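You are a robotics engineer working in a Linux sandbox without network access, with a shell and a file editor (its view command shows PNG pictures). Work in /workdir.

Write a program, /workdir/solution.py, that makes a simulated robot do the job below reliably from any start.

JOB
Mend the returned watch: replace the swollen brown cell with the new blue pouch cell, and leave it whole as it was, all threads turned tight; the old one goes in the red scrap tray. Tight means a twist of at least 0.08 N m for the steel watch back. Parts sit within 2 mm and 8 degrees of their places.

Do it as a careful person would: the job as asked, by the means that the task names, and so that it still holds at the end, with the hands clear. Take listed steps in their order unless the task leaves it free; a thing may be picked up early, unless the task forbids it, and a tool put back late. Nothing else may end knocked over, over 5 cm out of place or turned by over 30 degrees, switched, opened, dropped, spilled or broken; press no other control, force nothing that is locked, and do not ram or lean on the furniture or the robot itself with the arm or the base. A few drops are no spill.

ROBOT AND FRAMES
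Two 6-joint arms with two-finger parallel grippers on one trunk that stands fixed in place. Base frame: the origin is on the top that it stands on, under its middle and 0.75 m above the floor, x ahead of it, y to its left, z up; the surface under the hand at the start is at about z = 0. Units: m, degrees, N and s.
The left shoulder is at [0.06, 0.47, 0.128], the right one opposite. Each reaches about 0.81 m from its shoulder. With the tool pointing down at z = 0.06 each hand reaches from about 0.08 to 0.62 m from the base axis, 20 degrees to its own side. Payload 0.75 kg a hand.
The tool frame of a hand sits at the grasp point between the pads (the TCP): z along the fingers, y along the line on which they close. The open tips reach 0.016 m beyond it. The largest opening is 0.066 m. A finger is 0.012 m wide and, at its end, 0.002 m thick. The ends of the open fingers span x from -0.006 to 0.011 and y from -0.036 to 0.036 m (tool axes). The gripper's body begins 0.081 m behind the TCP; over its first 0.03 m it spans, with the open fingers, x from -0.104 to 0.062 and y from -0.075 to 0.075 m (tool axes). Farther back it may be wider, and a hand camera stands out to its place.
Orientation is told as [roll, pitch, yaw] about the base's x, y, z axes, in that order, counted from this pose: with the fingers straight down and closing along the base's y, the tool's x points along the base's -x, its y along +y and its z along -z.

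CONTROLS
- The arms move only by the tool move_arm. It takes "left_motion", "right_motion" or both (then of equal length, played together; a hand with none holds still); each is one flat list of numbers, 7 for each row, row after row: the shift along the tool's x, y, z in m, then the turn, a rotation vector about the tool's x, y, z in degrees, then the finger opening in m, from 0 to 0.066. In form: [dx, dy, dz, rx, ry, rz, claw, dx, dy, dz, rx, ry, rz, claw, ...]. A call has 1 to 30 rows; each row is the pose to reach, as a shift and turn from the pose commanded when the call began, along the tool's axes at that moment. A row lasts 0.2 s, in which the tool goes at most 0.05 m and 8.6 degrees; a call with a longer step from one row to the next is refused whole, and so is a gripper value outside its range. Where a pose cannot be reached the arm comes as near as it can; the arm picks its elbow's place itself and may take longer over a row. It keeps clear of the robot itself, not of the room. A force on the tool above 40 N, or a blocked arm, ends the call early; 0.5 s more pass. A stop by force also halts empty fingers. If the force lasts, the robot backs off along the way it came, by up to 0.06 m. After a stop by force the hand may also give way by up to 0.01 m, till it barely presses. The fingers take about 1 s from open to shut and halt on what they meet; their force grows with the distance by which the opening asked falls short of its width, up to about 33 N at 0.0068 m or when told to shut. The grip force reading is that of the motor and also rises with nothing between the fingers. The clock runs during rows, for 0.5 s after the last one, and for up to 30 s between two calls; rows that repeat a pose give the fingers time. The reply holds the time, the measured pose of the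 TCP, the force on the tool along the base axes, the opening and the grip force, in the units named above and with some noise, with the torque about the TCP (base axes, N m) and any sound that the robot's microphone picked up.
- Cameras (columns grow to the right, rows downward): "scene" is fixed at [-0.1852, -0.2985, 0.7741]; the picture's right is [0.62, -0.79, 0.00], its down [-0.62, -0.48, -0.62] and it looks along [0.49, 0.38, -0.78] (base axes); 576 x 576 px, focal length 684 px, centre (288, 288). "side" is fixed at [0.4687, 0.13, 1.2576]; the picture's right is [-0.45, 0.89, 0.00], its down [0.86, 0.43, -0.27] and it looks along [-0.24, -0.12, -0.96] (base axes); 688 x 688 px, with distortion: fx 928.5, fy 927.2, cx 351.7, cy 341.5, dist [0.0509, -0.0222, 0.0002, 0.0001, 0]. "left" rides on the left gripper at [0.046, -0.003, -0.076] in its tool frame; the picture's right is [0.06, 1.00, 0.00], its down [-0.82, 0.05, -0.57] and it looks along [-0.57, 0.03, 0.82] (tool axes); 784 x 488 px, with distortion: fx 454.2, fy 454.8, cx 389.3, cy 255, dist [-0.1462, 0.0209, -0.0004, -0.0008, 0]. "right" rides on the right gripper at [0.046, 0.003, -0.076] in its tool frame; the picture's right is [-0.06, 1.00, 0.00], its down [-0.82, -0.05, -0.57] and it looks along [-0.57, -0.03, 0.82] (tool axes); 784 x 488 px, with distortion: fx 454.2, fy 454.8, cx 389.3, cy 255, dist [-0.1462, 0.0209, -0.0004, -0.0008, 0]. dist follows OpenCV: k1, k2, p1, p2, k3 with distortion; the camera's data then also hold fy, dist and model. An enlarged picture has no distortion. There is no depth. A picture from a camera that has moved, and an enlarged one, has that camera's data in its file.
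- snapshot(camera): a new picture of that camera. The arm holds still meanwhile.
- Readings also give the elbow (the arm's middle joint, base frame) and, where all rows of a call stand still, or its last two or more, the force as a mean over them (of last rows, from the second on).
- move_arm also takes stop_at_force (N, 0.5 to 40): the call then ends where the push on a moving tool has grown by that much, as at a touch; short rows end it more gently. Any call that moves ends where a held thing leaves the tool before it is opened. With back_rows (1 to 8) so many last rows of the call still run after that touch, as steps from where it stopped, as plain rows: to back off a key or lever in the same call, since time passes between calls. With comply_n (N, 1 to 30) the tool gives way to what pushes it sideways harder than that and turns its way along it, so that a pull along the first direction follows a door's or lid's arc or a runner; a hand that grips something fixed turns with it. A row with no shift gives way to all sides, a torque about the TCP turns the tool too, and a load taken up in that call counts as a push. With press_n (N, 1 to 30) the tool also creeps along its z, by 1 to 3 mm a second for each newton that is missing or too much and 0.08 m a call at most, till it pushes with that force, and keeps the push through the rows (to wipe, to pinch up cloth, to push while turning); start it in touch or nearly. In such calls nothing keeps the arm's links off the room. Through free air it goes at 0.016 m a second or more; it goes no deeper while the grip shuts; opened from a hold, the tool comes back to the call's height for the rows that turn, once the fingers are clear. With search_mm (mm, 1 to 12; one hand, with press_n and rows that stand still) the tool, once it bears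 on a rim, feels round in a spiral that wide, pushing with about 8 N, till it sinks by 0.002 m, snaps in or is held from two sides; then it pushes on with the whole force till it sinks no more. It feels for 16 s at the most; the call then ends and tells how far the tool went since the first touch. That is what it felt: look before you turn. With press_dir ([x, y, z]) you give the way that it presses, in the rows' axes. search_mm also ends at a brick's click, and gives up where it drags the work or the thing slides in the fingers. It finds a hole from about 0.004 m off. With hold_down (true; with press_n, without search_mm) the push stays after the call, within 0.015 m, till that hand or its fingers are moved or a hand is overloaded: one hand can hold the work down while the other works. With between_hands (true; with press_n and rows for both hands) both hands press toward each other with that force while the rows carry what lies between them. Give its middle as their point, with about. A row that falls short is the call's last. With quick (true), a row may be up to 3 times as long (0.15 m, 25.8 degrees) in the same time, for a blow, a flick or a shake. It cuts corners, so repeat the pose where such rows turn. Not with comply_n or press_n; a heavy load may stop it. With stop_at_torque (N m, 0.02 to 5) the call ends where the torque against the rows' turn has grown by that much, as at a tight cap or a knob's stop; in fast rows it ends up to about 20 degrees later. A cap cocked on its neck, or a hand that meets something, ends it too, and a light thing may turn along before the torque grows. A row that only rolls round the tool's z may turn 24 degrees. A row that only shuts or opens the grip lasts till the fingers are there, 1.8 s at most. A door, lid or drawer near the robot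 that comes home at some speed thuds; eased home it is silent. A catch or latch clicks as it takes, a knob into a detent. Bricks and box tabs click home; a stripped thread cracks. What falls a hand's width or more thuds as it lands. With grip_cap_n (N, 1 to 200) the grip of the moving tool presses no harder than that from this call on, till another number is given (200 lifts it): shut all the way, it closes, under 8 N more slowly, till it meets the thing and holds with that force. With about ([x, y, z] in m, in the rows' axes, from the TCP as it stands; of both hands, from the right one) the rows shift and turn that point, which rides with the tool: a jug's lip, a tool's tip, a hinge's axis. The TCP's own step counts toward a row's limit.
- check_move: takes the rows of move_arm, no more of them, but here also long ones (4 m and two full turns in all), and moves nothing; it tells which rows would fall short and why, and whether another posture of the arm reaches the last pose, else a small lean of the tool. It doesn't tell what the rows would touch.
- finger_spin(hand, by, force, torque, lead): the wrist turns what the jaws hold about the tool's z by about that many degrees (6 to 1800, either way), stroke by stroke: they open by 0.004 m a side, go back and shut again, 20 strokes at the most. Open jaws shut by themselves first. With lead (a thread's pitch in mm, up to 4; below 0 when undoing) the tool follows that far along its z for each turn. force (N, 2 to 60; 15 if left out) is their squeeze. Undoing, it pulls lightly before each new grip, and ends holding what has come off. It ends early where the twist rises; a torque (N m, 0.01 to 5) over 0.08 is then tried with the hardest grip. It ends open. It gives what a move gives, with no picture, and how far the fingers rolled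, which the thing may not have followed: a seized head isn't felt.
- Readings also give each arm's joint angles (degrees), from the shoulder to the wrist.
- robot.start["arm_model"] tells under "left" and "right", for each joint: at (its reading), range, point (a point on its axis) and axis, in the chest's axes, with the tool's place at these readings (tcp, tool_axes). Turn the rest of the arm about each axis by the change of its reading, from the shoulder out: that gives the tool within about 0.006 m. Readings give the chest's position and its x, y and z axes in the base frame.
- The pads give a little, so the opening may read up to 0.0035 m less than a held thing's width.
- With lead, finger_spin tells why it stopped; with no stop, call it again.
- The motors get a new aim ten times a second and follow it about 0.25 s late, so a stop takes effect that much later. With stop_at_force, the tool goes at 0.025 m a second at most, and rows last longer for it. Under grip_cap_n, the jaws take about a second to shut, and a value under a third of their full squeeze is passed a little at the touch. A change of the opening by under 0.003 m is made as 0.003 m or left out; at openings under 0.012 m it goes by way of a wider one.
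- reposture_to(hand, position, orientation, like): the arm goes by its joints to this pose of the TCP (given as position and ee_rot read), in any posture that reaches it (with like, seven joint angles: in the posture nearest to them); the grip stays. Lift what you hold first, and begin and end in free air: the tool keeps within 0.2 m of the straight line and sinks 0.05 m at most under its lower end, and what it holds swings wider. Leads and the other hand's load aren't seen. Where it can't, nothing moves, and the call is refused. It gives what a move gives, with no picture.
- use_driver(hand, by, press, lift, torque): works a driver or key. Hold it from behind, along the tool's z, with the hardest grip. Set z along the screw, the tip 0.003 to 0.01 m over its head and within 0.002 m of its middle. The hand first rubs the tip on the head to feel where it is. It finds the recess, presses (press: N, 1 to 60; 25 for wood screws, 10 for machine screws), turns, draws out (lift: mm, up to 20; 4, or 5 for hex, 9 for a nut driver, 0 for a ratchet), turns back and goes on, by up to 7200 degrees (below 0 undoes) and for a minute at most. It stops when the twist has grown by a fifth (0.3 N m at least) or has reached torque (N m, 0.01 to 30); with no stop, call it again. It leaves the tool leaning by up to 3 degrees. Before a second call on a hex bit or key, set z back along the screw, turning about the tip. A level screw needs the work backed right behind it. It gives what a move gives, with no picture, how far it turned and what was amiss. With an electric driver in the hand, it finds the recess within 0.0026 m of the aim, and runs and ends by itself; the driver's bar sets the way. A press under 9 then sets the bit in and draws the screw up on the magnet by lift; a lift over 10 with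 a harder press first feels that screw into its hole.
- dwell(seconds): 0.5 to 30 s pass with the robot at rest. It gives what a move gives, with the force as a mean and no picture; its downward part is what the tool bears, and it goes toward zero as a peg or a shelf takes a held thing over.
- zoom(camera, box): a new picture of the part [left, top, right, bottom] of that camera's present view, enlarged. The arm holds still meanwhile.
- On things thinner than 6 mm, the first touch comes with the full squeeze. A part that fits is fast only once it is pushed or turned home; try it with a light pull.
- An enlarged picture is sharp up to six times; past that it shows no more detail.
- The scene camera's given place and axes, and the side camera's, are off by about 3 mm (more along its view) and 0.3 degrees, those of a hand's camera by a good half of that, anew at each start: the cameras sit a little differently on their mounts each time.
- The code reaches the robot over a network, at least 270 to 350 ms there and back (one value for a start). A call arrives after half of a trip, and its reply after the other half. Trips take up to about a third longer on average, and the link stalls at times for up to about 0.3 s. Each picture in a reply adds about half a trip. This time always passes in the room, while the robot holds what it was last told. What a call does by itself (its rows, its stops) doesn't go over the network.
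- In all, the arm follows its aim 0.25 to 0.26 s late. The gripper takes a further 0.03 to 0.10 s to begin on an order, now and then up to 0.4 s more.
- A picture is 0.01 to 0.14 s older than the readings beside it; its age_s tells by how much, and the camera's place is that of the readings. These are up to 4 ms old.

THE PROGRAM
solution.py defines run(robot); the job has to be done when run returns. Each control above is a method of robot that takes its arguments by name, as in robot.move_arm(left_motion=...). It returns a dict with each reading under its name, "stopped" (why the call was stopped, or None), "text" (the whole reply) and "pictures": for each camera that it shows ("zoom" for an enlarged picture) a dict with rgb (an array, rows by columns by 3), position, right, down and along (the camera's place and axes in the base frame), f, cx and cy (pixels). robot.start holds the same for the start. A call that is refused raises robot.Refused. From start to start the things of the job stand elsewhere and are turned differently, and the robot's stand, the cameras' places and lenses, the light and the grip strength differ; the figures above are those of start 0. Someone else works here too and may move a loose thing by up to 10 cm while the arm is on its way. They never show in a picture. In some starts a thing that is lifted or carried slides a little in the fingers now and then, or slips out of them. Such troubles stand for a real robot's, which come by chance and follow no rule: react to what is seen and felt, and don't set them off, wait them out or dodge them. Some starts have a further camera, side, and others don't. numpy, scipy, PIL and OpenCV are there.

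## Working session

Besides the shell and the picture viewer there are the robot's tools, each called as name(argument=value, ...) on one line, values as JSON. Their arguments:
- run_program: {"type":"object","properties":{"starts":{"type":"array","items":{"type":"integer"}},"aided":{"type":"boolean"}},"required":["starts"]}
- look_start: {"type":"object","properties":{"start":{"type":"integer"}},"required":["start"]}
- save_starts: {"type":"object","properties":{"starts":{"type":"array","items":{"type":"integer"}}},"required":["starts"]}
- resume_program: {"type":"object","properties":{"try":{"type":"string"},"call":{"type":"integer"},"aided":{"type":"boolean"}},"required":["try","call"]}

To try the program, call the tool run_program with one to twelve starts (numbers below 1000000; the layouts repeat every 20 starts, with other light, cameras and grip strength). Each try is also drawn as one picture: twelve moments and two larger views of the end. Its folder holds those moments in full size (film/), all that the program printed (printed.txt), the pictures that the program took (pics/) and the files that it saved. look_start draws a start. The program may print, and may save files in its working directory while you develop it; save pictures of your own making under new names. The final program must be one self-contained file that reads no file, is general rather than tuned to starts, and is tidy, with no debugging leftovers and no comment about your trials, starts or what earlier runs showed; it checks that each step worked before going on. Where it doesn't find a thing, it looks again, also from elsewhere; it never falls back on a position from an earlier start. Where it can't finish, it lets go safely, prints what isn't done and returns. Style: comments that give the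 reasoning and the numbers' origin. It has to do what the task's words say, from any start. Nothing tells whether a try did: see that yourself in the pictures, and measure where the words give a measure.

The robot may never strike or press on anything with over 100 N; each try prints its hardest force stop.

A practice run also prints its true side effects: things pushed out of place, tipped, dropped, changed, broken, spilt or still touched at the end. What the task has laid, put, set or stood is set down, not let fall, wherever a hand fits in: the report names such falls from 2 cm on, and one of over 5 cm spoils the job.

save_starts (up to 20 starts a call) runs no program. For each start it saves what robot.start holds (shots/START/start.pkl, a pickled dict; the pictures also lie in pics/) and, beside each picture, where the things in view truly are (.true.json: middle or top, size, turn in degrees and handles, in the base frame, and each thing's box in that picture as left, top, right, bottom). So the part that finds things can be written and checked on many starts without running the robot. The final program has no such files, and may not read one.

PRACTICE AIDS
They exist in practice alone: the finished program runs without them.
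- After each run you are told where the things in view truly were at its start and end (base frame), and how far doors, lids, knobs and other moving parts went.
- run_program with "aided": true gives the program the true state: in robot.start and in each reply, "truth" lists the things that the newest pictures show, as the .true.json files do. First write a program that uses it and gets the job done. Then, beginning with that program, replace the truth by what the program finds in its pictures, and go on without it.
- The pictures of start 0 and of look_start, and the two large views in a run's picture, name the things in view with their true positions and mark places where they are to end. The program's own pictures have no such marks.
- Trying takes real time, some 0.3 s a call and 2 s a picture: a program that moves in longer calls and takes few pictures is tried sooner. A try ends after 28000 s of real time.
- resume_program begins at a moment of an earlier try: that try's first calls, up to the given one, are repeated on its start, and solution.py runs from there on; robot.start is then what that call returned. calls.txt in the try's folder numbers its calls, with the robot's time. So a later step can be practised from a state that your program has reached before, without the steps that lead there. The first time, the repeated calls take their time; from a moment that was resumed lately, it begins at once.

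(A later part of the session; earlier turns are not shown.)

View /workdir/v/scenes0.png

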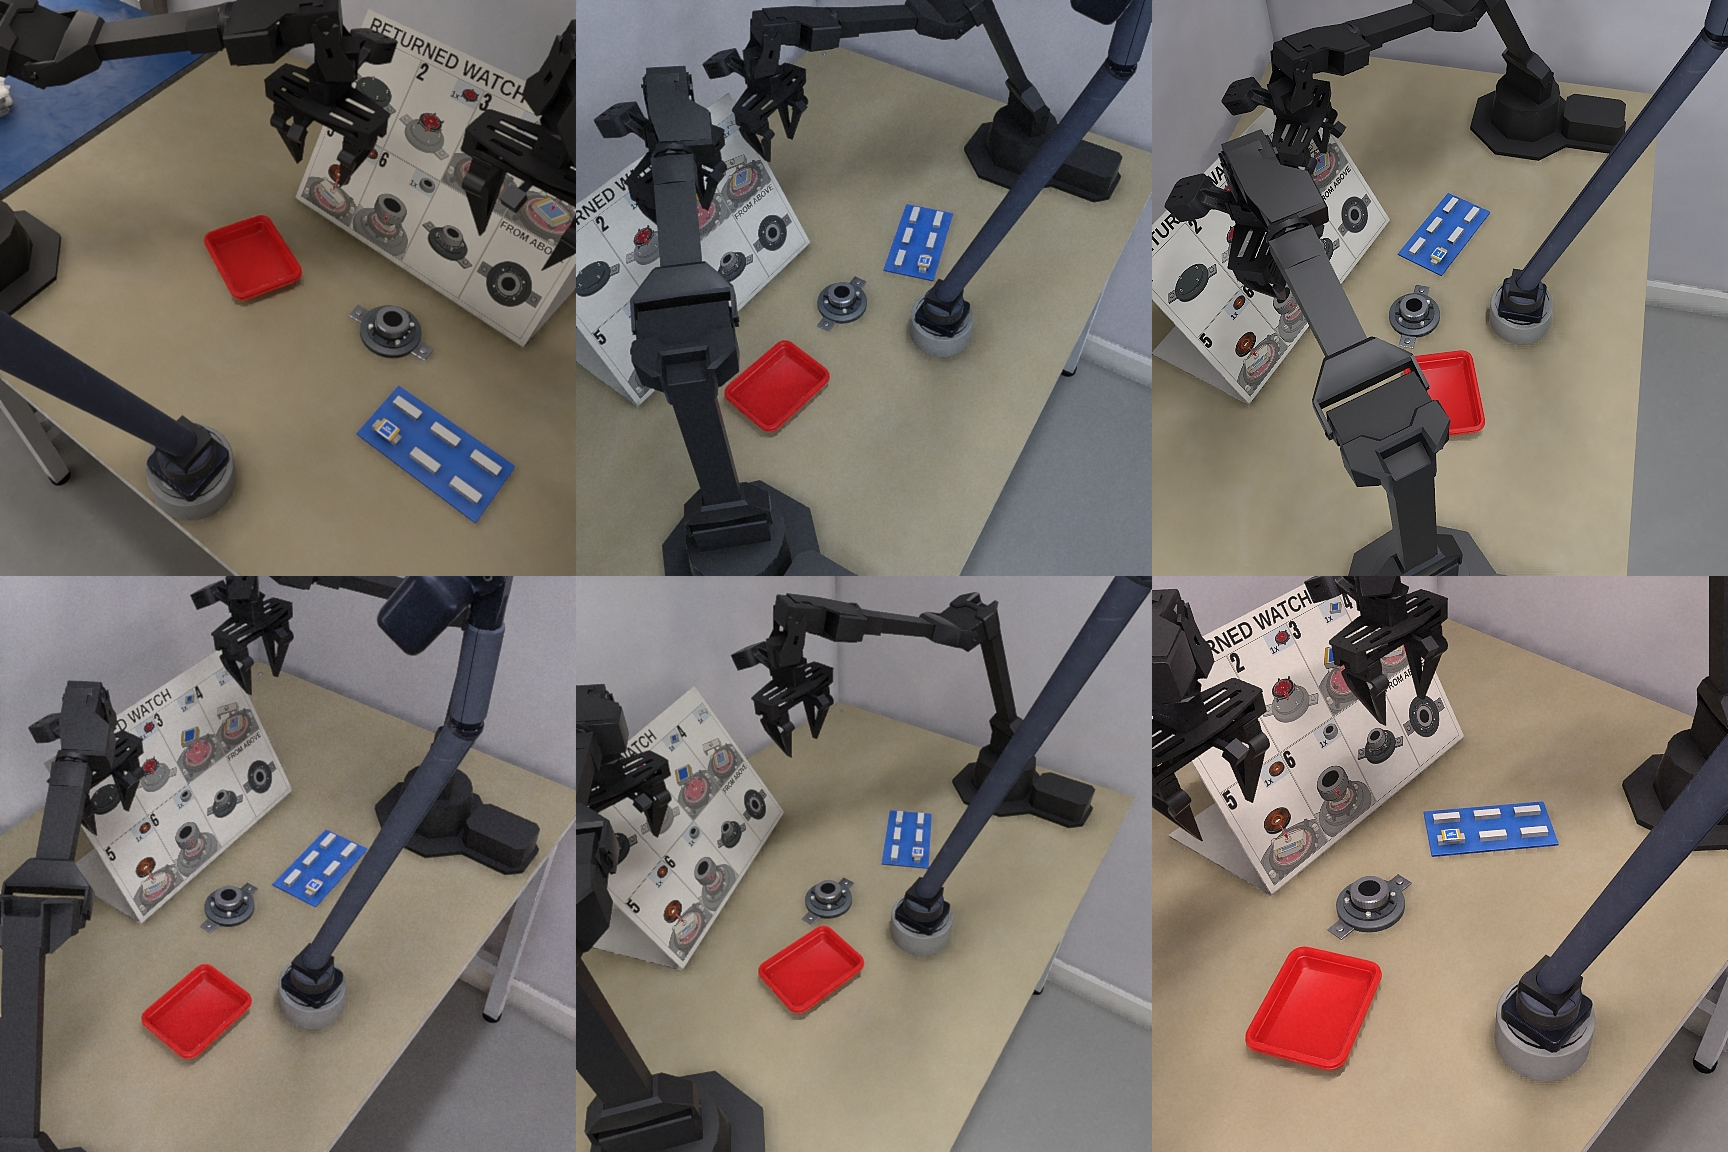

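View /workdir/v/scenes6.png

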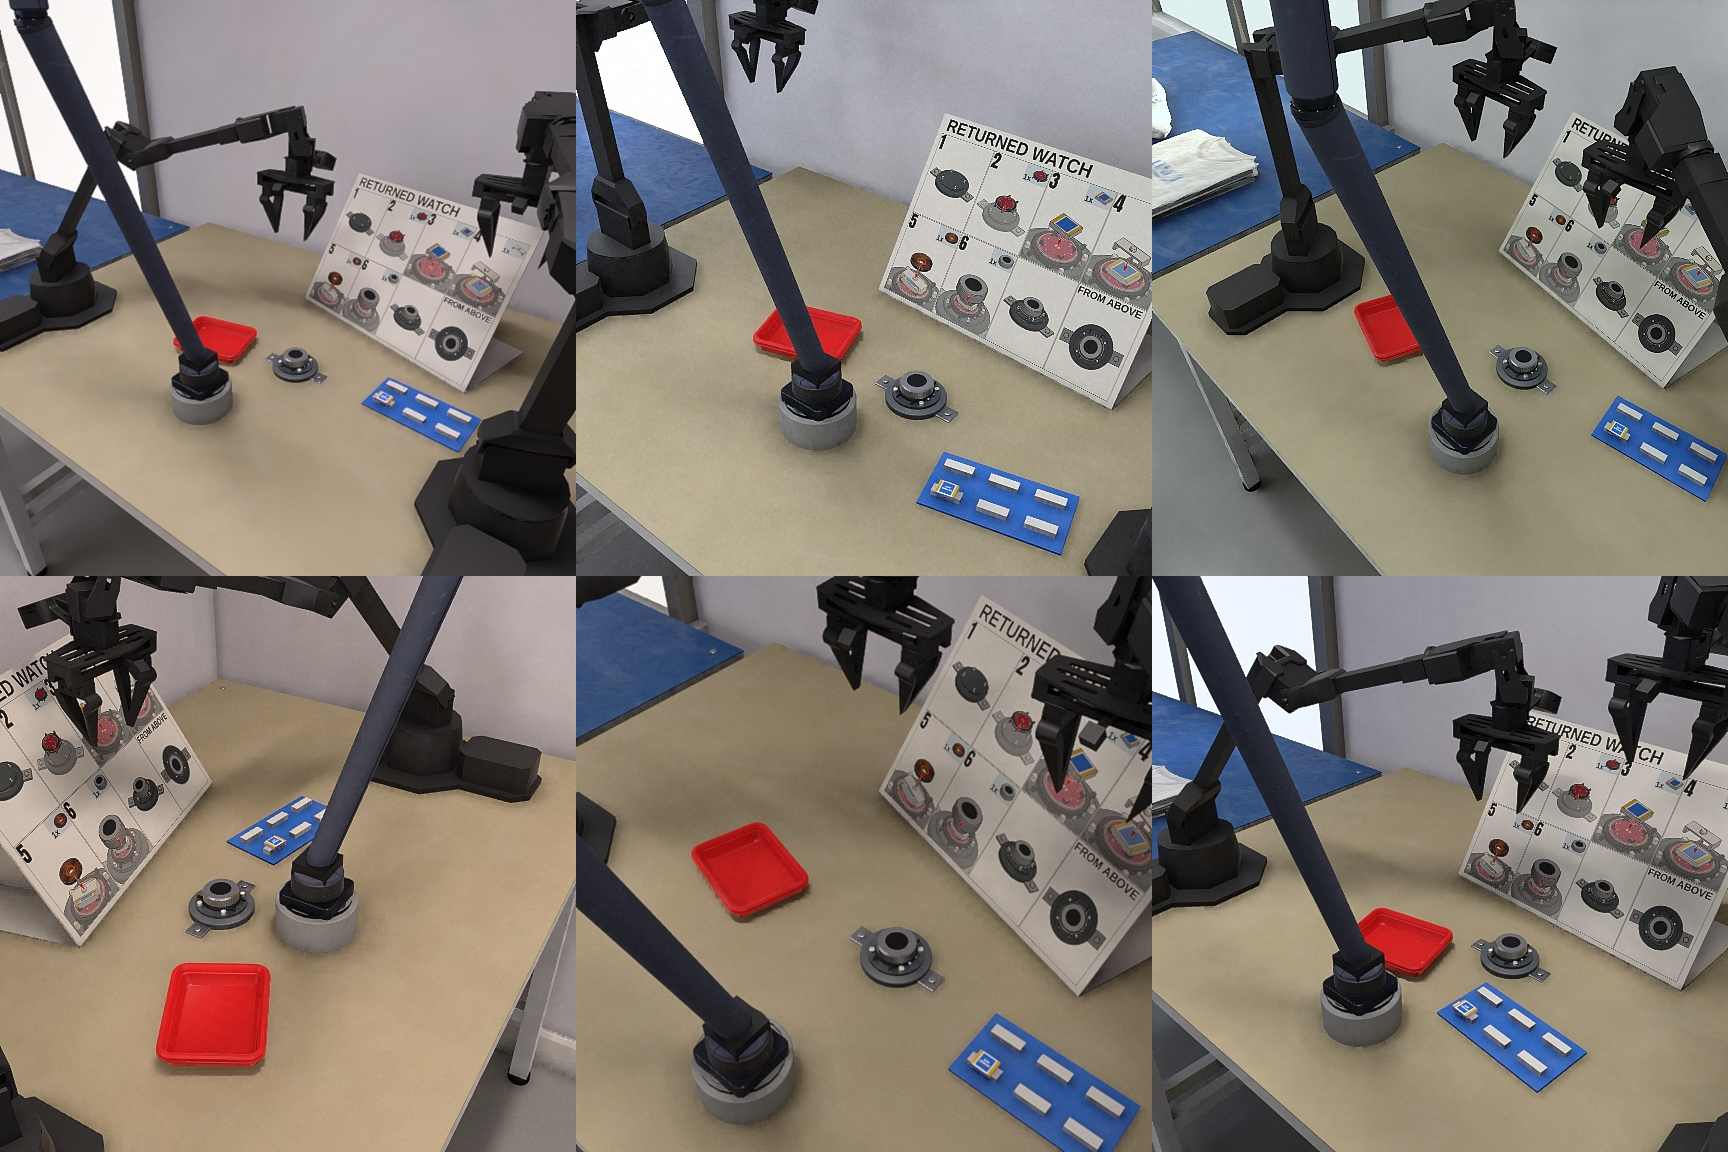

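View /workdir/v/scenes12.png

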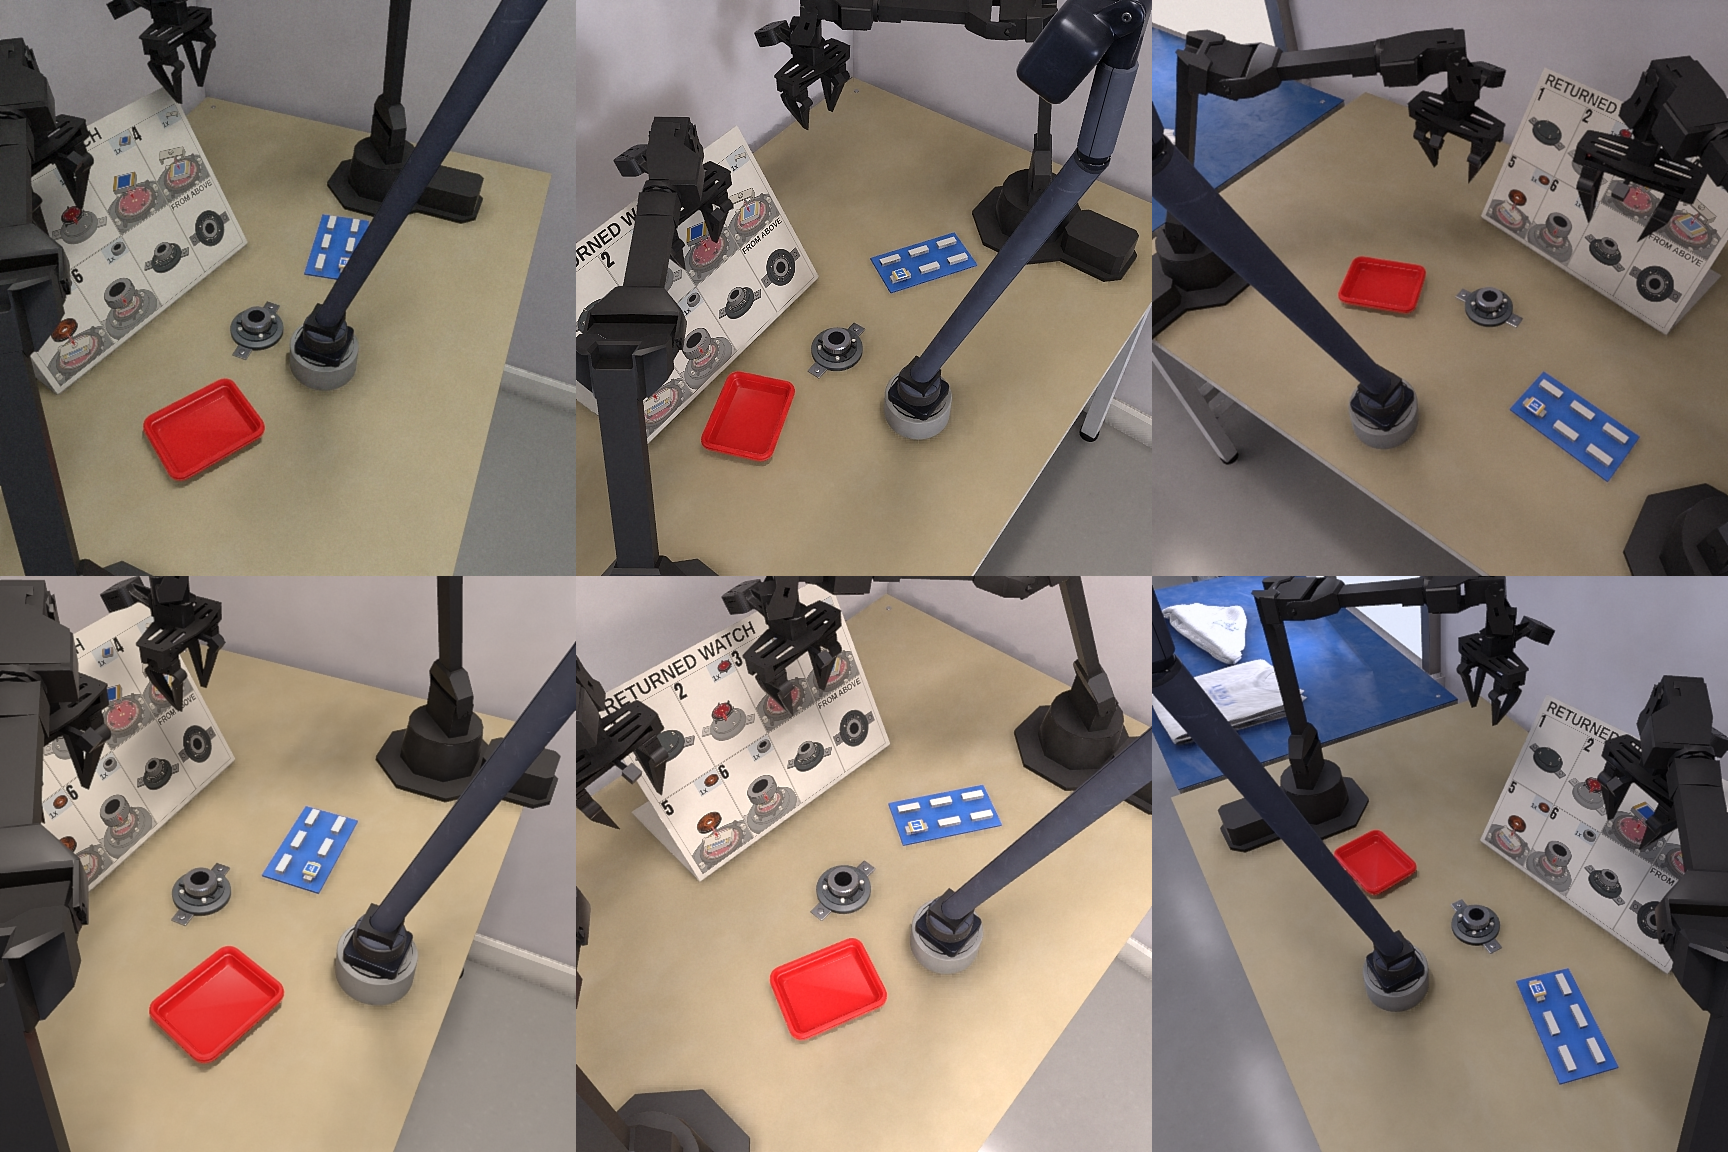

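```bash
cd /workdir; python3 -c "
import pickle, json, glob
for i in range(20):
    s=pickle.load(open(f'shots/{i}/start.pkl','rb'))
    T={}
    for f in glob.glob(f'shots/{i}/pics/*.true.json'):
        for t in json.load(open(f))['things']:
            if 'centre' in t: T[t['name']]=t
    print(i, list(s['pictures']), s['left_position'], s['right_position'], s['chest position'], s['pictures']['scene']['position'], s['pictures']['scene']['f'], s['pictures']['right']['f'])
    for n,t in sorted(T.items()): print('    ',n,t['centre'],t['size'],t['yaw'])
"
```

```text
0 ['scene', 'right', 'left', 'side'] [0.3463, 0.0763, 0.2123] [0.2978, -0.1922, 0.2928] [0.0, 0.0001, 0.1279] [-0.1852 -0.2985  0.7741] 684.4 454.2
     blue pouch cell [0.186, -0.149, 0.015] [0.024, 0.02, 0.005] -93.0
     red scrap tray [0.3, 0.159, 0.013] [0.14, 0.11, 0.026] -117.0
     repair leaflet [0.523, -0.026, 0.133] [0.42, 0.193, 0.265] -96.0
     round watch case [0.32, -0.07, 0.019] [0.049, 0.058, 0.009] -90.0
     small blue parts rest [0.205, -0.206, 0.006] [0.17, 0.09, 0.012] -93.0
     steel watch back [0.32, -0.07, 0.026] [0.046, 0.046, 0.013] -90.0
1 ['scene', 'right', 'left', 'side'] [0.2914, 0.2022, 0.3037] [0.3476, -0.0665, 0.212] [-0.0, 0.0, 0.128] [-0.2747  0.7289  1.0548] 791.3 454.2
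     blue pouch cell [0.088, -0.113, 0.015] [0.024, 0.02, 0.005] -75.0
     red scrap tray [0.166, 0.228, 0.013] [0.14, 0.11, 0.026] -101.0
     repair leaflet [0.408, 0.141, 0.133] [0.42, 0.193, 0.265] -96.0
     round watch case [0.17, 0.03, 0.019] [0.049, 0.058, 0.009] -90.0
     small blue parts rest [0.124, -0.162, 0.006] [0.17, 0.09, 0.012] -75.0
     steel watch back [0.17, 0.03, 0.026] [0.046, 0.046, 0.013] -90.0
2 ['scene', 'right', 'left', 'side'] [0.2942, 0.1974, 0.3018] [0.3458, -0.0749, 0.2132] [0.0002, 0.0, 0.128] [-0.0229  0.7323  1.0733] 791.3 454.2
     blue pouch cell [0.155, -0.094, 0.015] [0.024, 0.02, 0.005] -110.0
     red scrap tray [0.093, 0.171, 0.013] [0.14, 0.11, 0.026] -70.0
     repair leaflet [0.411, 0.013, 0.133] [0.42, 0.193, 0.265] -107.0
     round watch case [0.17, 0.03, 0.019] [0.049, 0.058, 0.009] -90.0
     small blue parts rest [0.157, -0.154, 0.006] [0.17, 0.09, 0.012] -110.0
     steel watch back [0.17, 0.03, 0.026] [0.046, 0.046, 0.013] -90.0
3 ['scene', 'right', 'left', 'side'] [0.3526, 0.0336, 0.212] [0.3159, -0.2748, 0.3019] [-0.0, 0.0001, 0.1279] [-0.3913  0.5766  0.9912] 791.3 454.2
     blue pouch cell [0.129, -0.184, 0.015] [0.024, 0.02, 0.005] -88.0
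     red scrap tray [0.118, 0.124, 0.013] [0.14, 0.11, 0.026] -94.0
     repair leaflet [0.41, -0.163, 0.133] [0.42, 0.193, 0.265] -89.0
     round watch case [0.22, -0.07, 0.019] [0.049, 0.058, 0.009] -90.0
     small blue parts rest [0.153, -0.24, 0.006] [0.17, 0.09, 0.012] -88.0
     steel watch back [0.22, -0.07, 0.026] [0.046, 0.046, 0.013] -90.0
4 ['scene', 'right', 'left', 'side'] [0.3366, 0.2486, 0.2155] [0.2832, -0.0611, 0.249] [-0.0, 0.0, 0.1281] [-0.239   0.5258  0.6883] 527.2 454.2
     blue pouch cell [0.098, -0.159, 0.015] [0.024, 0.02, 0.005] -63.0
     red scrap tray [0.096, 0.169, 0.013] [0.14, 0.11, 0.026] -104.0
     repair leaflet [0.425, 0.112, 0.133] [0.42, 0.193, 0.265] -71.0
     round watch case [0.17, 0.03, 0.019] [0.049, 0.058, 0.009] -90.0
     small blue parts rest [0.143, -0.199, 0.006] [0.17, 0.09, 0.012] -63.0
     steel watch back [0.17, 0.03, 0.026] [0.046, 0.046, 0.013] -90.0
5 ['scene', 'right', 'left', 'side'] [0.333, 0.1205, 0.213] [0.3255, -0.1393, 0.2139] [-0.0001, 0.0, 0.128] [-0.2246  0.4261  0.7075] 791.3 454.2
     blue pouch cell [0.269, -0.172, 0.015] [0.024, 0.02, 0.005] -132.0
     red scrap tray [0.201, 0.133, 0.013] [0.14, 0.11, 0.026] -65.0
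     repair leaflet [0.488, -0.153, 0.133] [0.42, 0.193, 0.265] -85.0
     round watch case [0.27, -0.02, 0.019] [0.049, 0.058, 0.009] -90.0
     small blue parts rest [0.249, -0.228, 0.006] [0.17, 0.09, 0.012] -132.0
     steel watch back [0.27, -0.02, 0.026] [0.046, 0.046, 0.013] -90.0
6 ['scene', 'right', 'left', 'side'] [0.2891, 0.0162, 0.2129] [0.2914, -0.3767, 0.272] [0.0001, -0.0, 0.1278] [-0.4613 -0.5016  0.5815] 515.1 454.2
     blue pouch cell [0.174, -0.246, 0.015] [0.024, 0.02, 0.005] -94.0
     red scrap tray [0.139, 0.098, 0.013] [0.14, 0.11, 0.026] -77.0
     repair leaflet [0.427, -0.17, 0.133] [0.42, 0.193, 0.265] -106.0
     round watch case [0.17, -0.07, 0.019] [0.049, 0.058, 0.009] -90.0
     small blue parts rest [0.193, -0.303, 0.006] [0.17, 0.09, 0.012] -94.0
     steel watch back [0.17, -0.07, 0.026] [0.046, 0.046, 0.013] -90.0
7 ['scene', 'right', 'left', 'side'] [0.3967, 0.4695, 0.2587] [0.2989, -0.3942, 0.2631] [-0.0001, 0.0001, 0.1281] [-0.5492 -0.5266  0.7145] 786.4 454.2
     blue pouch cell [0.001, -0.201, 0.015] [0.024, 0.02, 0.005] -76.0
     repair leaflet [0.374, -0.084, 0.133] [0.42, 0.193, 0.265] -94.0
     round watch case [0.12, -0.07, 0.019] [0.049, 0.058, 0.009] -90.0
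     small blue parts rest [0.036, -0.25, 0.006] [0.17, 0.09, 0.012] -76.0
     steel watch back [0.12, -0.07, 0.026] [0.046, 0.046, 0.013] -90.0
8 ['scene', 'right', 'left', 'side'] [0.2787, 0.2192, 0.302] [0.289, -0.028, 0.2599] [0.0002, -0.0, 0.128] [-0.3479 -0.3072  0.732 ] 570.8 454.2
     blue pouch cell [0.172, -0.149, 0.015] [0.024, 0.02, 0.005] -82.0
     red scrap tray [0.076, 0.24, 0.013] [0.14, 0.11, 0.026] -111.0
     repair leaflet [0.43, 0.034, 0.133] [0.42, 0.193, 0.265] -101.0
     round watch case [0.17, 0.03, 0.019] [0.049, 0.058, 0.009] -90.0
     small blue parts rest [0.201, -0.201, 0.006] [0.17, 0.09, 0.012] -82.0
     steel watch back [0.17, 0.03, 0.026] [0.046, 0.046, 0.013] -90.0
9 ['scene', 'right', 'left', 'side'] [0.3668, 0.3159, 0.2664] [0.2898, 0.002, 0.2124] [0.0, -0.0002, 0.1283] [-0.3527  0.6615  0.6165] 782.8 454.2
     blue pouch cell [0.13, -0.117, 0.015] [0.024, 0.02, 0.005] -100.0
     red scrap tray [0.012, 0.196, 0.013] [0.14, 0.11, 0.026] -61.0
     repair leaflet [0.362, -0.003, 0.133] [0.42, 0.193, 0.265] -77.0
     round watch case [0.12, 0.03, 0.019] [0.049, 0.058, 0.009] -90.0
     small blue parts rest [0.143, -0.176, 0.006] [0.17, 0.09, 0.012] -100.0
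     steel watch back [0.12, 0.03, 0.026] [0.046, 0.046, 0.013] -90.0
10 ['scene', 'right', 'left', 'side'] [0.3364, 0.1113, 0.2611] [0.3121, -0.1687, 0.2721] [-0.0001, 0.0001, 0.128] [-0.2349 -0.352   0.7088] 761.5 454.2
     blue pouch cell [0.162, -0.18, 0.015] [0.024, 0.02, 0.005] -91.0
     red scrap tray [0.205, 0.206, 0.013] [0.14, 0.11, 0.026] -107.0
     repair leaflet [0.465, -0.043, 0.133] [0.42, 0.193, 0.265] -109.0
     round watch case [0.22, -0.02, 0.019] [0.049, 0.058, 0.009] -90.0
     small blue parts rest [0.184, -0.236, 0.006] [0.17, 0.09, 0.012] -91.0
     steel watch back [0.22, -0.02, 0.026] [0.046, 0.046, 0.013] -90.0
11 ['scene', 'right', 'left', 'side'] [0.2901, 0.0133, 0.2132] [0.2816, -0.2156, 0.3239] [-0.0, -0.0001, 0.128] [-0.4056 -0.4795  0.576 ] 648.0 454.2
     blue pouch cell [0.087, -0.097, 0.015] [0.024, 0.02, 0.005] -97.0
     red scrap tray [0.131, 0.067, 0.013] [0.14, 0.11, 0.026] -78.0
     repair leaflet [0.429, -0.082, 0.133] [0.42, 0.193, 0.265] -95.0
     round watch case [0.22, -0.07, 0.019] [0.049, 0.058, 0.009] -90.0
     small blue parts rest [0.102, -0.155, 0.006] [0.17, 0.09, 0.012] -97.0
     steel watch back [0.22, -0.07, 0.026] [0.046, 0.046, 0.013] -90.0
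12 ['scene', 'right', 'left', 'side'] [0.3454, 0.0781, 0.2366] [0.3444, -0.2382, 0.2665] [-0.0001, 0.0001, 0.1279] [-0.1914  0.552   0.7331] 615.9 454.2
     blue pouch cell [0.042, -0.208, 0.015] [0.024, 0.02, 0.005] -79.0
     red scrap tray [0.101, 0.179, 0.013] [0.14, 0.11, 0.026] -122.0
     repair leaflet [0.369, -0.017, 0.133] [0.42, 0.193, 0.265] -103.0
     round watch case [0.12, -0.02, 0.019] [0.049, 0.058, 0.009] -90.0
     small blue parts rest [0.074, -0.259, 0.006] [0.17, 0.09, 0.012] -79.0
     steel watch back [0.12, -0.02, 0.026] [0.046, 0.046, 0.013] -90.0
13 ['scene', 'right', 'left', 'side'] [0.3458, 0.0762, 0.2132] [0.4103, -0.2812, 0.2149] [0.0001, -0.0002, 0.1279] [-0.3303  0.5842  1.0299] 791.3 454.2
     blue pouch cell [0.175, -0.208, 0.015] [0.024, 0.02, 0.005] -121.0
     red scrap tray [0.192, 0.165, 0.013] [0.14, 0.11, 0.026] -67.0
     repair leaflet [0.386, 0.086, 0.133] [0.42, 0.193, 0.265] -89.0
     round watch case [0.17, -0.02, 0.019] [0.049, 0.058, 0.009] -90.0
     small blue parts rest [0.166, -0.268, 0.006] [0.17, 0.09, 0.012] -121.0
     steel watch back [0.17, -0.02, 0.026] [0.046, 0.046, 0.013] -90.0
14 ['scene', 'right', 'left', 'side'] [0.338, 0.1068, 0.2138] [0.3001, -0.1893, 0.2662] [0.0, -0.0001, 0.1282] [-0.2915 -0.3015  0.764 ] 563.3 454.2
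     blue pouch cell [0.134, -0.18, 0.015] [0.024, 0.02, 0.005] -98.0
     red scrap tray [0.2, 0.158, 0.013] [0.14, 0.11, 0.026] -68.0
     repair leaflet [0.517, -0.111, 0.133] [0.42, 0.193, 0.265] -101.0
     round watch case [0.27, -0.02, 0.019] [0.049, 0.058, 0.009] -90.0
     small blue parts rest [0.149, -0.238, 0.006] [0.17, 0.09, 0.012] -98.0
     steel watch back [0.27, -0.02, 0.026] [0.046, 0.046, 0.013] -90.0
15 ['scene', 'right', 'left', 'side'] [0.3316, 0.1256, 0.2655] [0.3715, -0.1922, 0.214] [-0.0001, 0.0002, 0.128] [-0.1284  0.5076  0.7127] 672.5 454.2
     blue pouch cell [0.144, -0.12, 0.015] [0.024, 0.02, 0.005] -87.0
     red scrap tray [0.151, 0.136, 0.013] [0.14, 0.11, 0.026] -107.0
     repair leaflet [0.496, -0.115, 0.133] [0.42, 0.193, 0.265] -95.0
     round watch case [0.27, -0.02, 0.019] [0.049, 0.058, 0.009] -90.0
     small blue parts rest [0.169, -0.175, 0.006] [0.17, 0.09, 0.012] -87.0
     steel watch back [0.27, -0.02, 0.026] [0.046, 0.046, 0.013] -90.0
16 ['scene', 'right', 'left', 'side'] [0.3656, 0.2034, 0.2147] [0.3449, -0.0814, 0.2128] [-0.0, 0.0, 0.1282] [-0.1805  0.3924  0.8195] 625.1 454.2
     blue pouch cell [0.156, -0.131, 0.015] [0.024, 0.02, 0.005] -125.0
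     red scrap tray [0.074, 0.167, 0.013] [0.14, 0.11, 0.026] -114.0
     repair leaflet [0.425, -0.051, 0.133] [0.42, 0.193, 0.265] -94.0
     round watch case [0.17, 0.03, 0.019] [0.049, 0.058, 0.009] -90.0
     small blue parts rest [0.143, -0.19, 0.006] [0.17, 0.09, 0.012] -125.0
     steel watch back [0.17, 0.03, 0.026] [0.046, 0.046, 0.013] -90.0
17 ['scene', 'right', 'left', 'side'] [0.3319, 0.2555, 0.2599] [0.3442, -0.0847, 0.2392] [-0.0, -0.0, 0.1281] [-0.1826 -0.4344  0.7632] 547.8 454.2
     blue pouch cell [0.176, -0.13, 0.015] [0.024, 0.02, 0.005] -106.0
     red scrap tray [0.086, 0.245, 0.013] [0.14, 0.11, 0.026] -82.0
     repair leaflet [0.429, 0.011, 0.133] [0.42, 0.193, 0.265] -79.0
     round watch case [0.17, 0.03, 0.019] [0.049, 0.058, 0.009] -90.0
     small blue parts rest [0.182, -0.19, 0.006] [0.17, 0.09, 0.012] -106.0
     steel watch back [0.17, 0.03, 0.026] [0.046, 0.046, 0.013] -90.0
18 ['scene', 'right', 'left', 'side'] [0.3702, 0.1952, 0.2144] [0.2867, -0.0449, 0.2498] [-0.0, -0.0001, 0.128] [-0.2502  0.2879  0.8643] 625.8 454.2
     blue pouch cell [0.153, -0.13, 0.015] [0.024, 0.02, 0.005] -56.0
     red scrap tray [0.201, 0.216, 0.013] [0.14, 0.11, 0.026] -102.0
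     repair leaflet [0.496, -0.082, 0.133] [0.42, 0.193, 0.265] -78.0
     round watch case [0.27, 0.03, 0.019] [0.049, 0.058, 0.009] -90.0
     small blue parts rest [0.202, -0.164, 0.006] [0.17, 0.09, 0.012] -56.0
     steel watch back [0.27, 0.03, 0.026] [0.046, 0.046, 0.013] -90.0
19 ['scene', 'right', 'left', 'side'] [0.3242, 0.1427, 0.2144] [0.3221, -0.1474, 0.2354] [-0.0001, 0.0001, 0.128] [-0.1733  0.3388  0.8418] 713.3 454.2
     blue pouch cell [0.219, -0.133, 0.015] [0.024, 0.02, 0.005] -122.0
     red scrap tray [0.166, 0.18, 0.013] [0.14, 0.11, 0.026] -75.0
     repair leaflet [0.53, -0.014, 0.133] [0.42, 0.193, 0.265] -75.0
     round watch case [0.27, -0.02, 0.019] [0.049, 0.058, 0.009] -90.0
     small blue parts rest [0.207, -0.192, 0.006] [0.17, 0.09, 0.012] -122.0
     steel watch back [0.27, -0.02, 0.026] [0.046, 0.046, 0.013] -90.0
```

```bash
cd /workdir; cat > solution.py <<'EOF'
import numpy as np, os, sys, time
from PIL import Image
def run(robot):
    print(os.getcwd(), os.listdir('.'), sys.version)
    print([a for a in dir(robot) if not a.startswith('__')])
    print(robot.start.get('truth'))
    boxes=[[320,110,450,240],[420,140,550,270],[470,180,576,320],[300,200,430,340],[410,270,560,400],[290,350,390,440],[335,440,510,560]]
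    for b in boxes:
        r=robot.zoom(camera='scene',box=b)
        print(r['text']); print({k:{a:(v if a!='rgb' else v.shape) for a,v in p.items()} for k,p in r['pictures'].items()})
    r=robot.move_arm(right_motion=[0,0,0,0,0,0,0.066])
    print(r['text'], list(r['pictures']), list(r))
EOF
```

```text
(no output)
```

run_program(starts=[7], aided=true)

```text
start 7: the program ran to its end; ended at 4 s after 8 calls; force stops 0; side effects: none; picture: runs/002_start7/film.png
truly, at the start (base frame, m): blue pouch cell middle [0.001, -0.201, 0.015], turned -76.0 degrees; round watch case middle [0.12, -0.07, 0.019], turned -90.0 degrees; steel watch back middle [0.12, -0.07, 0.026], turned -90.0 degrees; red scrap tray top [0.12, 0.128, 0.004], turned -72.0 degrees; repair leaflet middle [0.374, -0.084, 0.133], turned -94.0 degrees; small blue parts rest middle [0.036, -0.25, 0.006], turned -76.0 degrees
truly, at the end (base frame, m): blue pouch cell middle [0.001, -0.201, 0.015], turned -76.0 degrees; round watch case middle [0.12, -0.07, 0.019], turned -90.0 degrees; steel watch back middle [0.12, -0.07, 0.026], turned -90.0 degrees; red scrap tray top [0.12, 0.128, 0.004], turned -72.0 degrees; repair leaflet middle [0.374, -0.084, 0.133], turned -94.0 degrees; small blue parts rest middle [0.036, -0.25, 0.006], turned -76.0 degrees
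5492, -0.5266,  0.7145]), 'right': array([ 0.6329, -0.7743,  0.    ]), 'down': array([-0.4274, -0.3494, -0.8338]), 'along': array([ 0.6456,  0.5277, -0.552 ]), 'f': 3235.5, 'cx': -28.8, 'cy': 362.1, 'age_s': 0.115, 'rgb': (576, 576, 3)}}
3.84 times; it has an f, cx and cy of its own
{'zoom': {'position': array([-0.5492, -0.5266,  0.7145]), 'right': array([ 0.6329, -0.7743,  0.    ]), 'down': array([-0.4274, -0.3494, -0.8338]), 'along': array([ 0.6456,  0.5277, -0.552 ]), 'f': 3019.8, 'cx': -468.5, 'cy': 107.5, 'age_s': 0.063, 'rgb': (576, 576, 3)}}
5.76 times; it has an f, cx and cy of its own
{'zoom': {'position': array([-0.5492, -0.5266,  0.7145]), 'right': array([ 0.6329, -0.7743,  0.    ]), 'down': array([-0.4274, -0.3494, -0.8338]), 'along': array([ 0.6456,  0.5277, -0.552 ]), 'f': 4529.7, 'cx': -11.5, 'cy': -328.3, 'age_s': 0.114, 'rgb': (576, 576, 3)}}
3.29 times; it has an f, cx and cy of its own
{'zoom': {'position': array([-0.5492, -0.5266,  0.7145]), 'right': array([ 0.6329, -0.7743,  0.    ]), 'down': array([-0.4274, -0.3494, -0.8338]), 'along': array([ 0.6456,  0.5277, -0.552 ]), 'f': 2588.4, 'cx': -154.7, 'cy': -371.9, 'age_s': 0.109, 'rgb': (576, 576, 3)}}
clock: 4.2
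left_position: [0.3967, 0.4698, 0.2584]
left_ee_rot: [0.2, 0.6, 0.1]
left_contact_force: [0.7, -0.2, 1.1]
left_mean force: [1.28, 0.25, 1.98]
left_ft_torque: [-0.02, 0.22, 0.0]
left_grip_width: 0.0659
left_grasp_force: 0.1
left_joint angles: [0.2, -3.7, 0.0, 88.6, -0.2, 95.8, 0.2]
left_elbow: [0.0999, 0.4699, 0.431]
right_position: [0.2989, -0.3943, 0.263]
right_ee_rot: [-0.2, 0.4, 0.2]
right_contact_force: [-0.3, -1.0, 0.5]
right_mean force: [0.74, -0.83, 0.62]
right_ft_torque: [0.08, -0.03, 0.04]
right_grip_width: 0.0659
right_grasp_force: 0.1
right_joint angles: [17.6, -19.9, 0.0, 103.7, 0.0, 96.6, 17.4]
right_elbow: [0.0159, -0.484, 0.4301]
right joints allow a turn about the tool's z of: [150.0, -190.0]
chest position: [-0.0001, 0.0001, 0.1281]
chest axes: [[1.0, 0.0, 0.0], [0.0, 1.0, 0.0], [0.0, 0.0, 1.0]] [] ['stopped', 'text', 'clock', 'left_position', 'left_ee_rot', 'left_contact_force', 'left_mean force', 'left_ft_torque', 'left_grip_width', 'left_grasp_force', 'left_joint angles', 'left_elbow', 'right_position', 'right_ee_rot', 'right_contact_force', 'right_mean force', 'right_ft_torque', 'right_grip_width', 'right_grasp_force', 'right_joint angles', 'right_elbow', "right joints allow a turn about the tool's z of", 'chest position', 'chest axes', 'truth', 'pictures']
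```

```bash
cd /workdir; ls -R runs | head -60; head -c 2500 runs/002_start7/printed.txt; cat runs/002_start7/calls.txt; python3 -c "
from PIL import Image
import glob
fs=sorted(glob.glob('runs/002_start7/pics/*zoom*.png'))
M=Image.new('RGB',(576*3,576*2))
for i,f in enumerate(fs[:6]): M.paste(Image.open(f),(576*(i%3),576*(i//3)))
M.save('v/a.png')
"
```

```text
runs:
002_start7

runs/002_start7:
calls.txt
film
film.png
pics
printed.txt
solution.py

runs/002_start7/film:
00_0s.png
01_0s.png
02_0s.png
03_0s.png
04_0s.png
05_0s.png
06_4s.png
07_4s.png
08_4s.png
09_4s.png
10_4s.png
11_4s.png

runs/002_start7/pics:
000_left.json
000_left.png
000_right.json
000_right.png
000_scene.json
000_scene.png
000_side.json
000_side.png
001_zoom.json
001_zoom.png
002_zoom.json
002_zoom.png
003_zoom.json
003_zoom.png
004_zoom.json
004_zoom.png
005_zoom.json
005_zoom.png
006_zoom.json
006_zoom.png
007_zoom.json
007_zoom.png
/workdir/runs/002_start7 ['.link', 'solution.py', 'printed.txt', 'pics'] 3.13.15 (main, Aug  5 2026, 12:25:43) [GCC 15.3.0]
['Refused', '_answer', '_n', 'start']
[{'name': 'blue pouch cell', 'centre': [0.001, -0.201, 0.015], 'size': [0.024, 0.02, 0.005], 'yaw': -76.0, 'tilt': 0, 'foot_top_z': [0.012, 0.017]}, {'name': 'round watch case', 'centre': [0.12, -0.07, 0.019], 'size': [0.049, 0.058, 0.009], 'yaw': -90.0, 'tilt': 0, 'foot_top_z': [0.014, 0.023]}, {'name': 'steel watch back', 'centre': [0.12, -0.07, 0.026], 'size': [0.046, 0.046, 0.013], 'yaw': -90.0, 'tilt': 0, 'foot_top_z': [0.019, 0.033]}, {'name': 'red scrap tray', 'top': [0.12, 0.128, 0.004], 'size': [0.11, 0.08], 'yaw': -72.0}, {'name': 'repair leaflet', 'centre': [0.374, -0.084, 0.133], 'size': [0.42, 0.193, 0.265], 'yaw': -94.0, 'tilt': 0, 'foot_top_z': [0.0, 0.265]}, {'name': 'small blue parts rest',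 'centre': [0.036, -0.25, 0.006], 'size': [0.17, 0.09, 0.012], 'yaw': -76.0, 'tilt': 0, 'foot_top_z': [0.0, 0.012]}]
4.43 times; it has an f, cx and cy of its own
{'zoom': {'position': array([-0.5492, -0.5266,  0.7145]), 'right': array([ 0.6329, -0.7743,  0.    ]), 'down': array([-0.4274, -0.3494, -0.8338]), 'along': array([ 0.6456,  0.5277, -0.552 ]), 'f': 3484.4, 'cx': -141.8, 'cy': 788.7, 'age_s': 0.111, 'rgb': (576, 576, 3)}}
4.43 times; it has an f, cx and cy of its own
{'zoom': {'position': array([-0.5492, -0.5266,  0.7145]), 'right': array([ 0.6329, -0.7743,  0.    ]), 'down': array([-0.4274, -0.3494, -0.8338]), 'along': array([ 0.6456,  0.5277, -0.552 ]), 'f': 3484.4, 'cx': -584.9, 'cy': 655.8, 'age_s': 0.106, 'rgb': (576, 576, 3)}}
4.11 times; it has an f, cx and cy of its own
{'zoom': {'position': array([-0.5492, -0.5266,  0.7145]), 'right': array([ 0.6329, -0.7743,  0.    ]), 'down': array([-0.4274, -0.3494, -0.8338]), 'along': array([ 0.6456,  0.5277, -0.552 ]), 'f': 3235.5, 'cx': -608.9, 'cy': 444.3, 'age_s': 0.101, 'rgb': (576, 576, 3)}}
4.11 times; it has an f, cx and cy of its own
{'zoom': {'position': array([-0.5492, -0.5266,  0.7145]), 'right': array([ 0.6329, -0.7743,  0.    ]), 'down': array([-0.4274, -0.3494, -0.8338]), 'along': array([ 0.6456,  0.5277, -0.552 ]), 'f': 3235.5, 'cx': -28.8, 'cy': 362.1, 'age_s': 0.115, 'rgb': (576, 576, 3)}}
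3.84 times; it has an f, cx and cy of its own
{'zoom': {'position': array([-0.5492, -0.5266,  0.7145]), 'right': array([ 0.6329, -0.7743,  0.    ]), 'down': array([-0.4274, -0.3494, -0.8338]), 'along': array([ 0.6456,  0.5277, -0.552 ]), 1 0.2 s zoom
2 0.7 s zoom
3 1.1 s zoom
4 1.6 s zoom
5 2.1 s zoom
6 2.5 s zoom
7 3.0 s zoom
8 4.2 s move_arm
```

View /workdir/v/a.png

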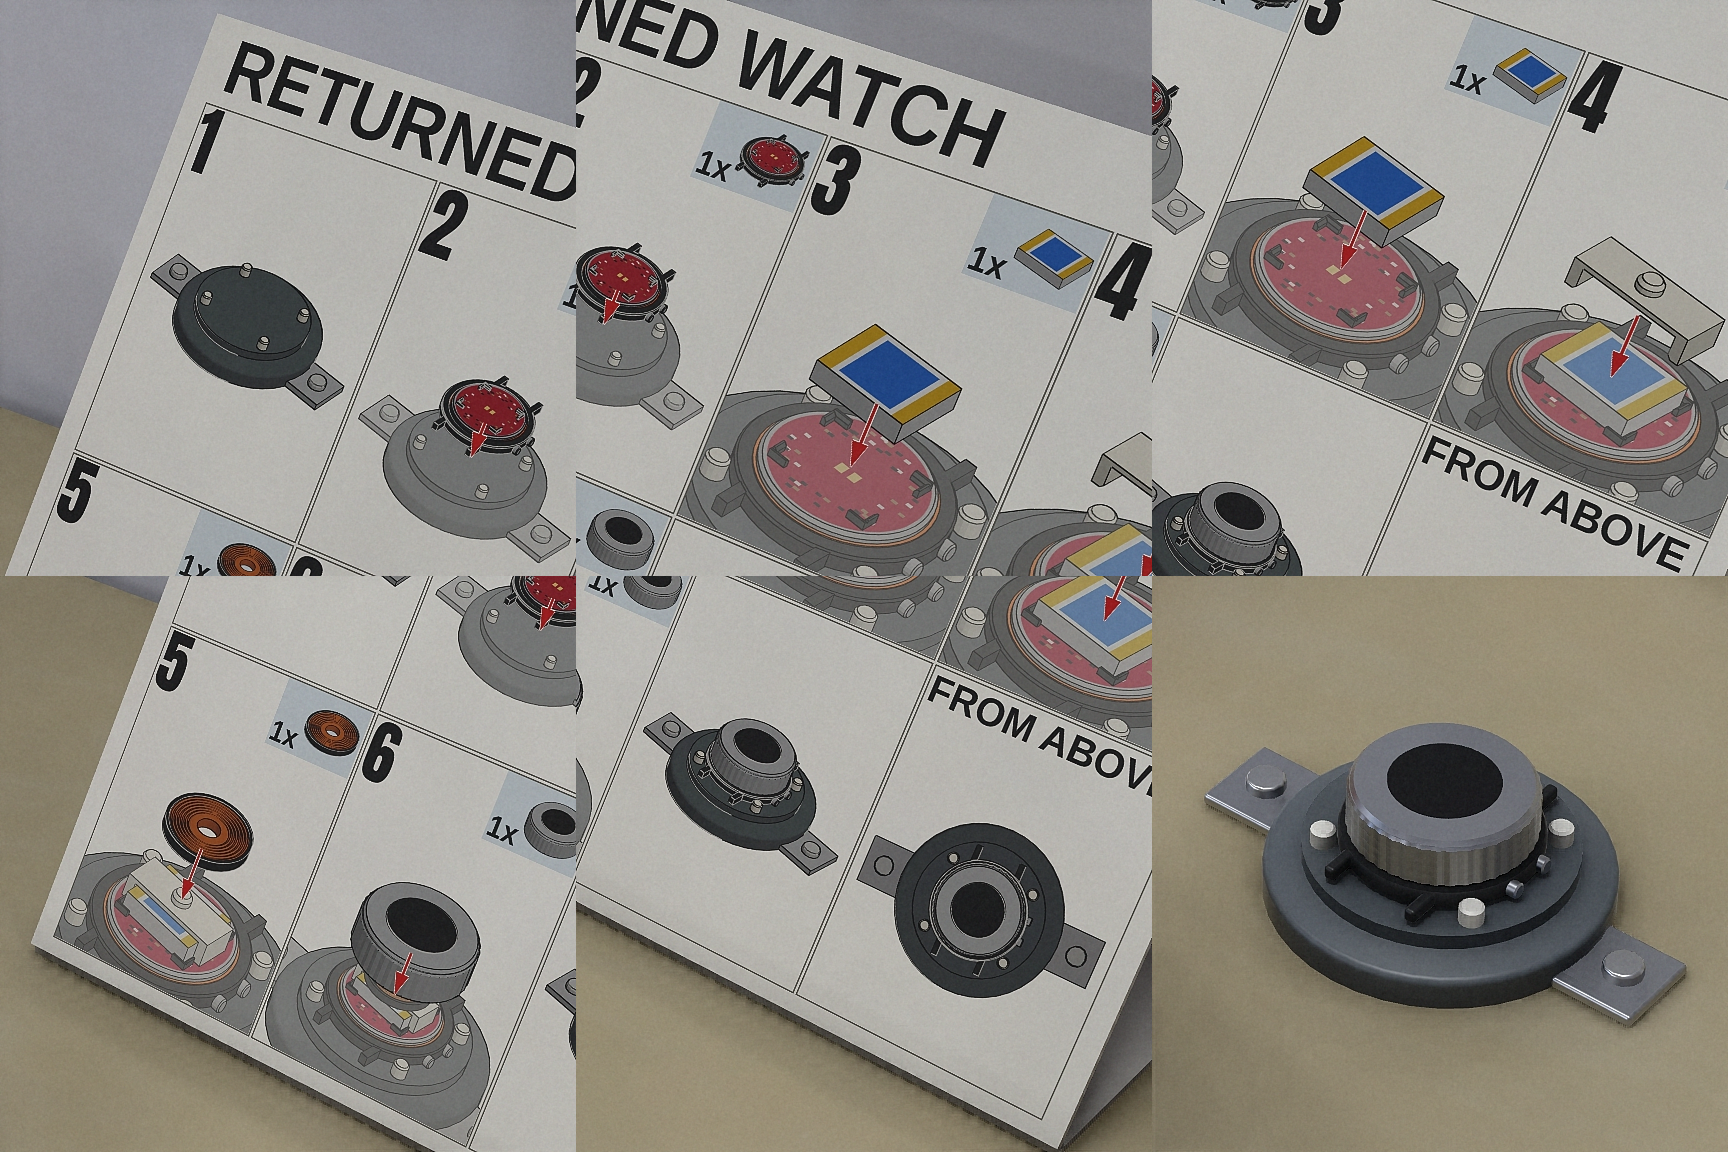

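```bash
cd /workdir; mkdir -p dev; cat > dev/lib0.py <<'EOF'
import numpy as np, pickle
from scipy.spatial.transform import Rotation as Rot
R0=np.diag([-1.,1,-1])
def ori(rpy): return Rot.from_euler('xyz',rpy,degrees=True).as_matrix()@R0
def rpy(R): return Rot.from_matrix(R@R0).as_euler('xyz',degrees=True)
class Arm:
    def __init__(s,robot,side,sh):
        s.r=robot; s.side=side; s.sh=sh; s.claw=0.066
        sh.setdefault('last',robot.start)
        s.cp=s.p.copy(); s.cR=s.R.copy()
    @property
    def last(s): return s.sh['last']
    @property
    def p(s): return np.array(s.last[s.side+'_position'])
    @property
    def R(s): return ori(s.last[s.side+'_ee_rot'])
    def note(s,r):
        if s.side+'_position' in r: s.sh['last']=r
        return r
    def show(s,tag=''):
        l=s.last
        print(tag,'t',l['clock'],'p',np.round(s.p*1e3,1),'cmd',np.round(s.cp*1e3,1),'rot',l[s.side+'_ee_rot'],'F',l[s.side+'_contact_force'],l.get(s.side+'_mean force'),'T',l[s.side+'_ft_torque'],'w',l[s.side+'_grip_width'],l[s.side+'_grasp_force'],'stop',l['stopped'])
    def rows(s,dp,dR=None,claw=None,step=0.03,hold=0,n=None):
        rv=np.zeros(3) if dR is None else Rot.from_matrix(s.cR.T@dR@s.cR).as_rotvec(degrees=True)
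        d=s.cR.T@np.asarray(dp,float)
        if n is None: n=int(max(1,np.ceil(np.linalg.norm(d)/step),np.ceil(np.linalg.norm(rv)/8)))
        if claw is not None: s.claw=claw
        rows=[list(d*(i+1)/n)+list(rv*(i+1)/n)+[s.claw] for i in range(n)]
        rows+= [rows[-1]]*hold
        return [float(x) for r in rows for x in r]
    def rel(s,dp,dR=None,claw=None,step=0.03,hold=0,n=None,**kw):
        r=s.note(s.r.move_arm(**{s.side+'_motion':s.rows(dp,dR,claw,step,hold,n)},**kw))
        s.cp=s.cp+dp
        if dR is not None: s.cR=dR@s.cR
        return r
    def to(s,p,R=None,**kw):
        return s.rel(np.asarray(p)-s.p,None if R is None else R@s.R.T,**kw)
    def cmd(s,p,R=None,**kw):
        return s.rel(np.asarray(p)-s.cp,None if R is None else R@s.cR.T,**kw)
    def snap(s,name=None,box=None,cam=None):
        cam=cam or s.side
        r=s.r.snapshot(camera=cam) if box is None else s.r.zoom(camera=cam,box=box)
        pic=list(r['pictures'].values())[0]
        if name: pickle.dump((pic,{k:v for k,v in s.last.items() if k!='pictures'},r.get('truth')),open(name+'.pkl','wb'))
        return pic
def truth(r,name):
    for t in r['truth']:
        if name in t['name'] and 'centre' in t: return t
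EOF
cat > solution.py <<'EOF'
import sys; sys.path.insert(0,'/workdir/dev')
from lib0 import *
def run(robot):
    sh={}; R=Arm(robot,'right',sh); L=Arm(robot,'left',sh)
    w=np.array(truth(robot.start,'case')['centre'])
    L.cmd([0.25,0.3,0.22],ori([0,0,0])); L.show('L')
    R.cmd([w[0],w[1],0.15],ori([0,0,0])); R.show('R')
    R.snap('a150')
    R.cmd([w[0],w[1],0.09]); R.show('R')
    R.snap('a90')
    R.cmd([w[0],w[1],0.065]); R.show('R')
    R.snap('a65'); R.snap('z65',box=[200,0,590,243])
    r=robot.snapshot(camera='right'); print(r['text'],list(r))
    for ax in range(3):
        for d in [1]*6+[-1]*10+[1]*4:
            v=np.zeros(3); v[ax]=d*0.001*(1 if ax<2 else 1)
            R.rel(v); R.show('s%d'%ax)
    R.rel([0,0,0.03]); R.rel([0,0,0],claw=0.03); R.show(); R.snap('c30'); R.rel([0,0,0],claw=0.0); R.show(); R.snap('c0')
EOF
```

```text
(no output)
```

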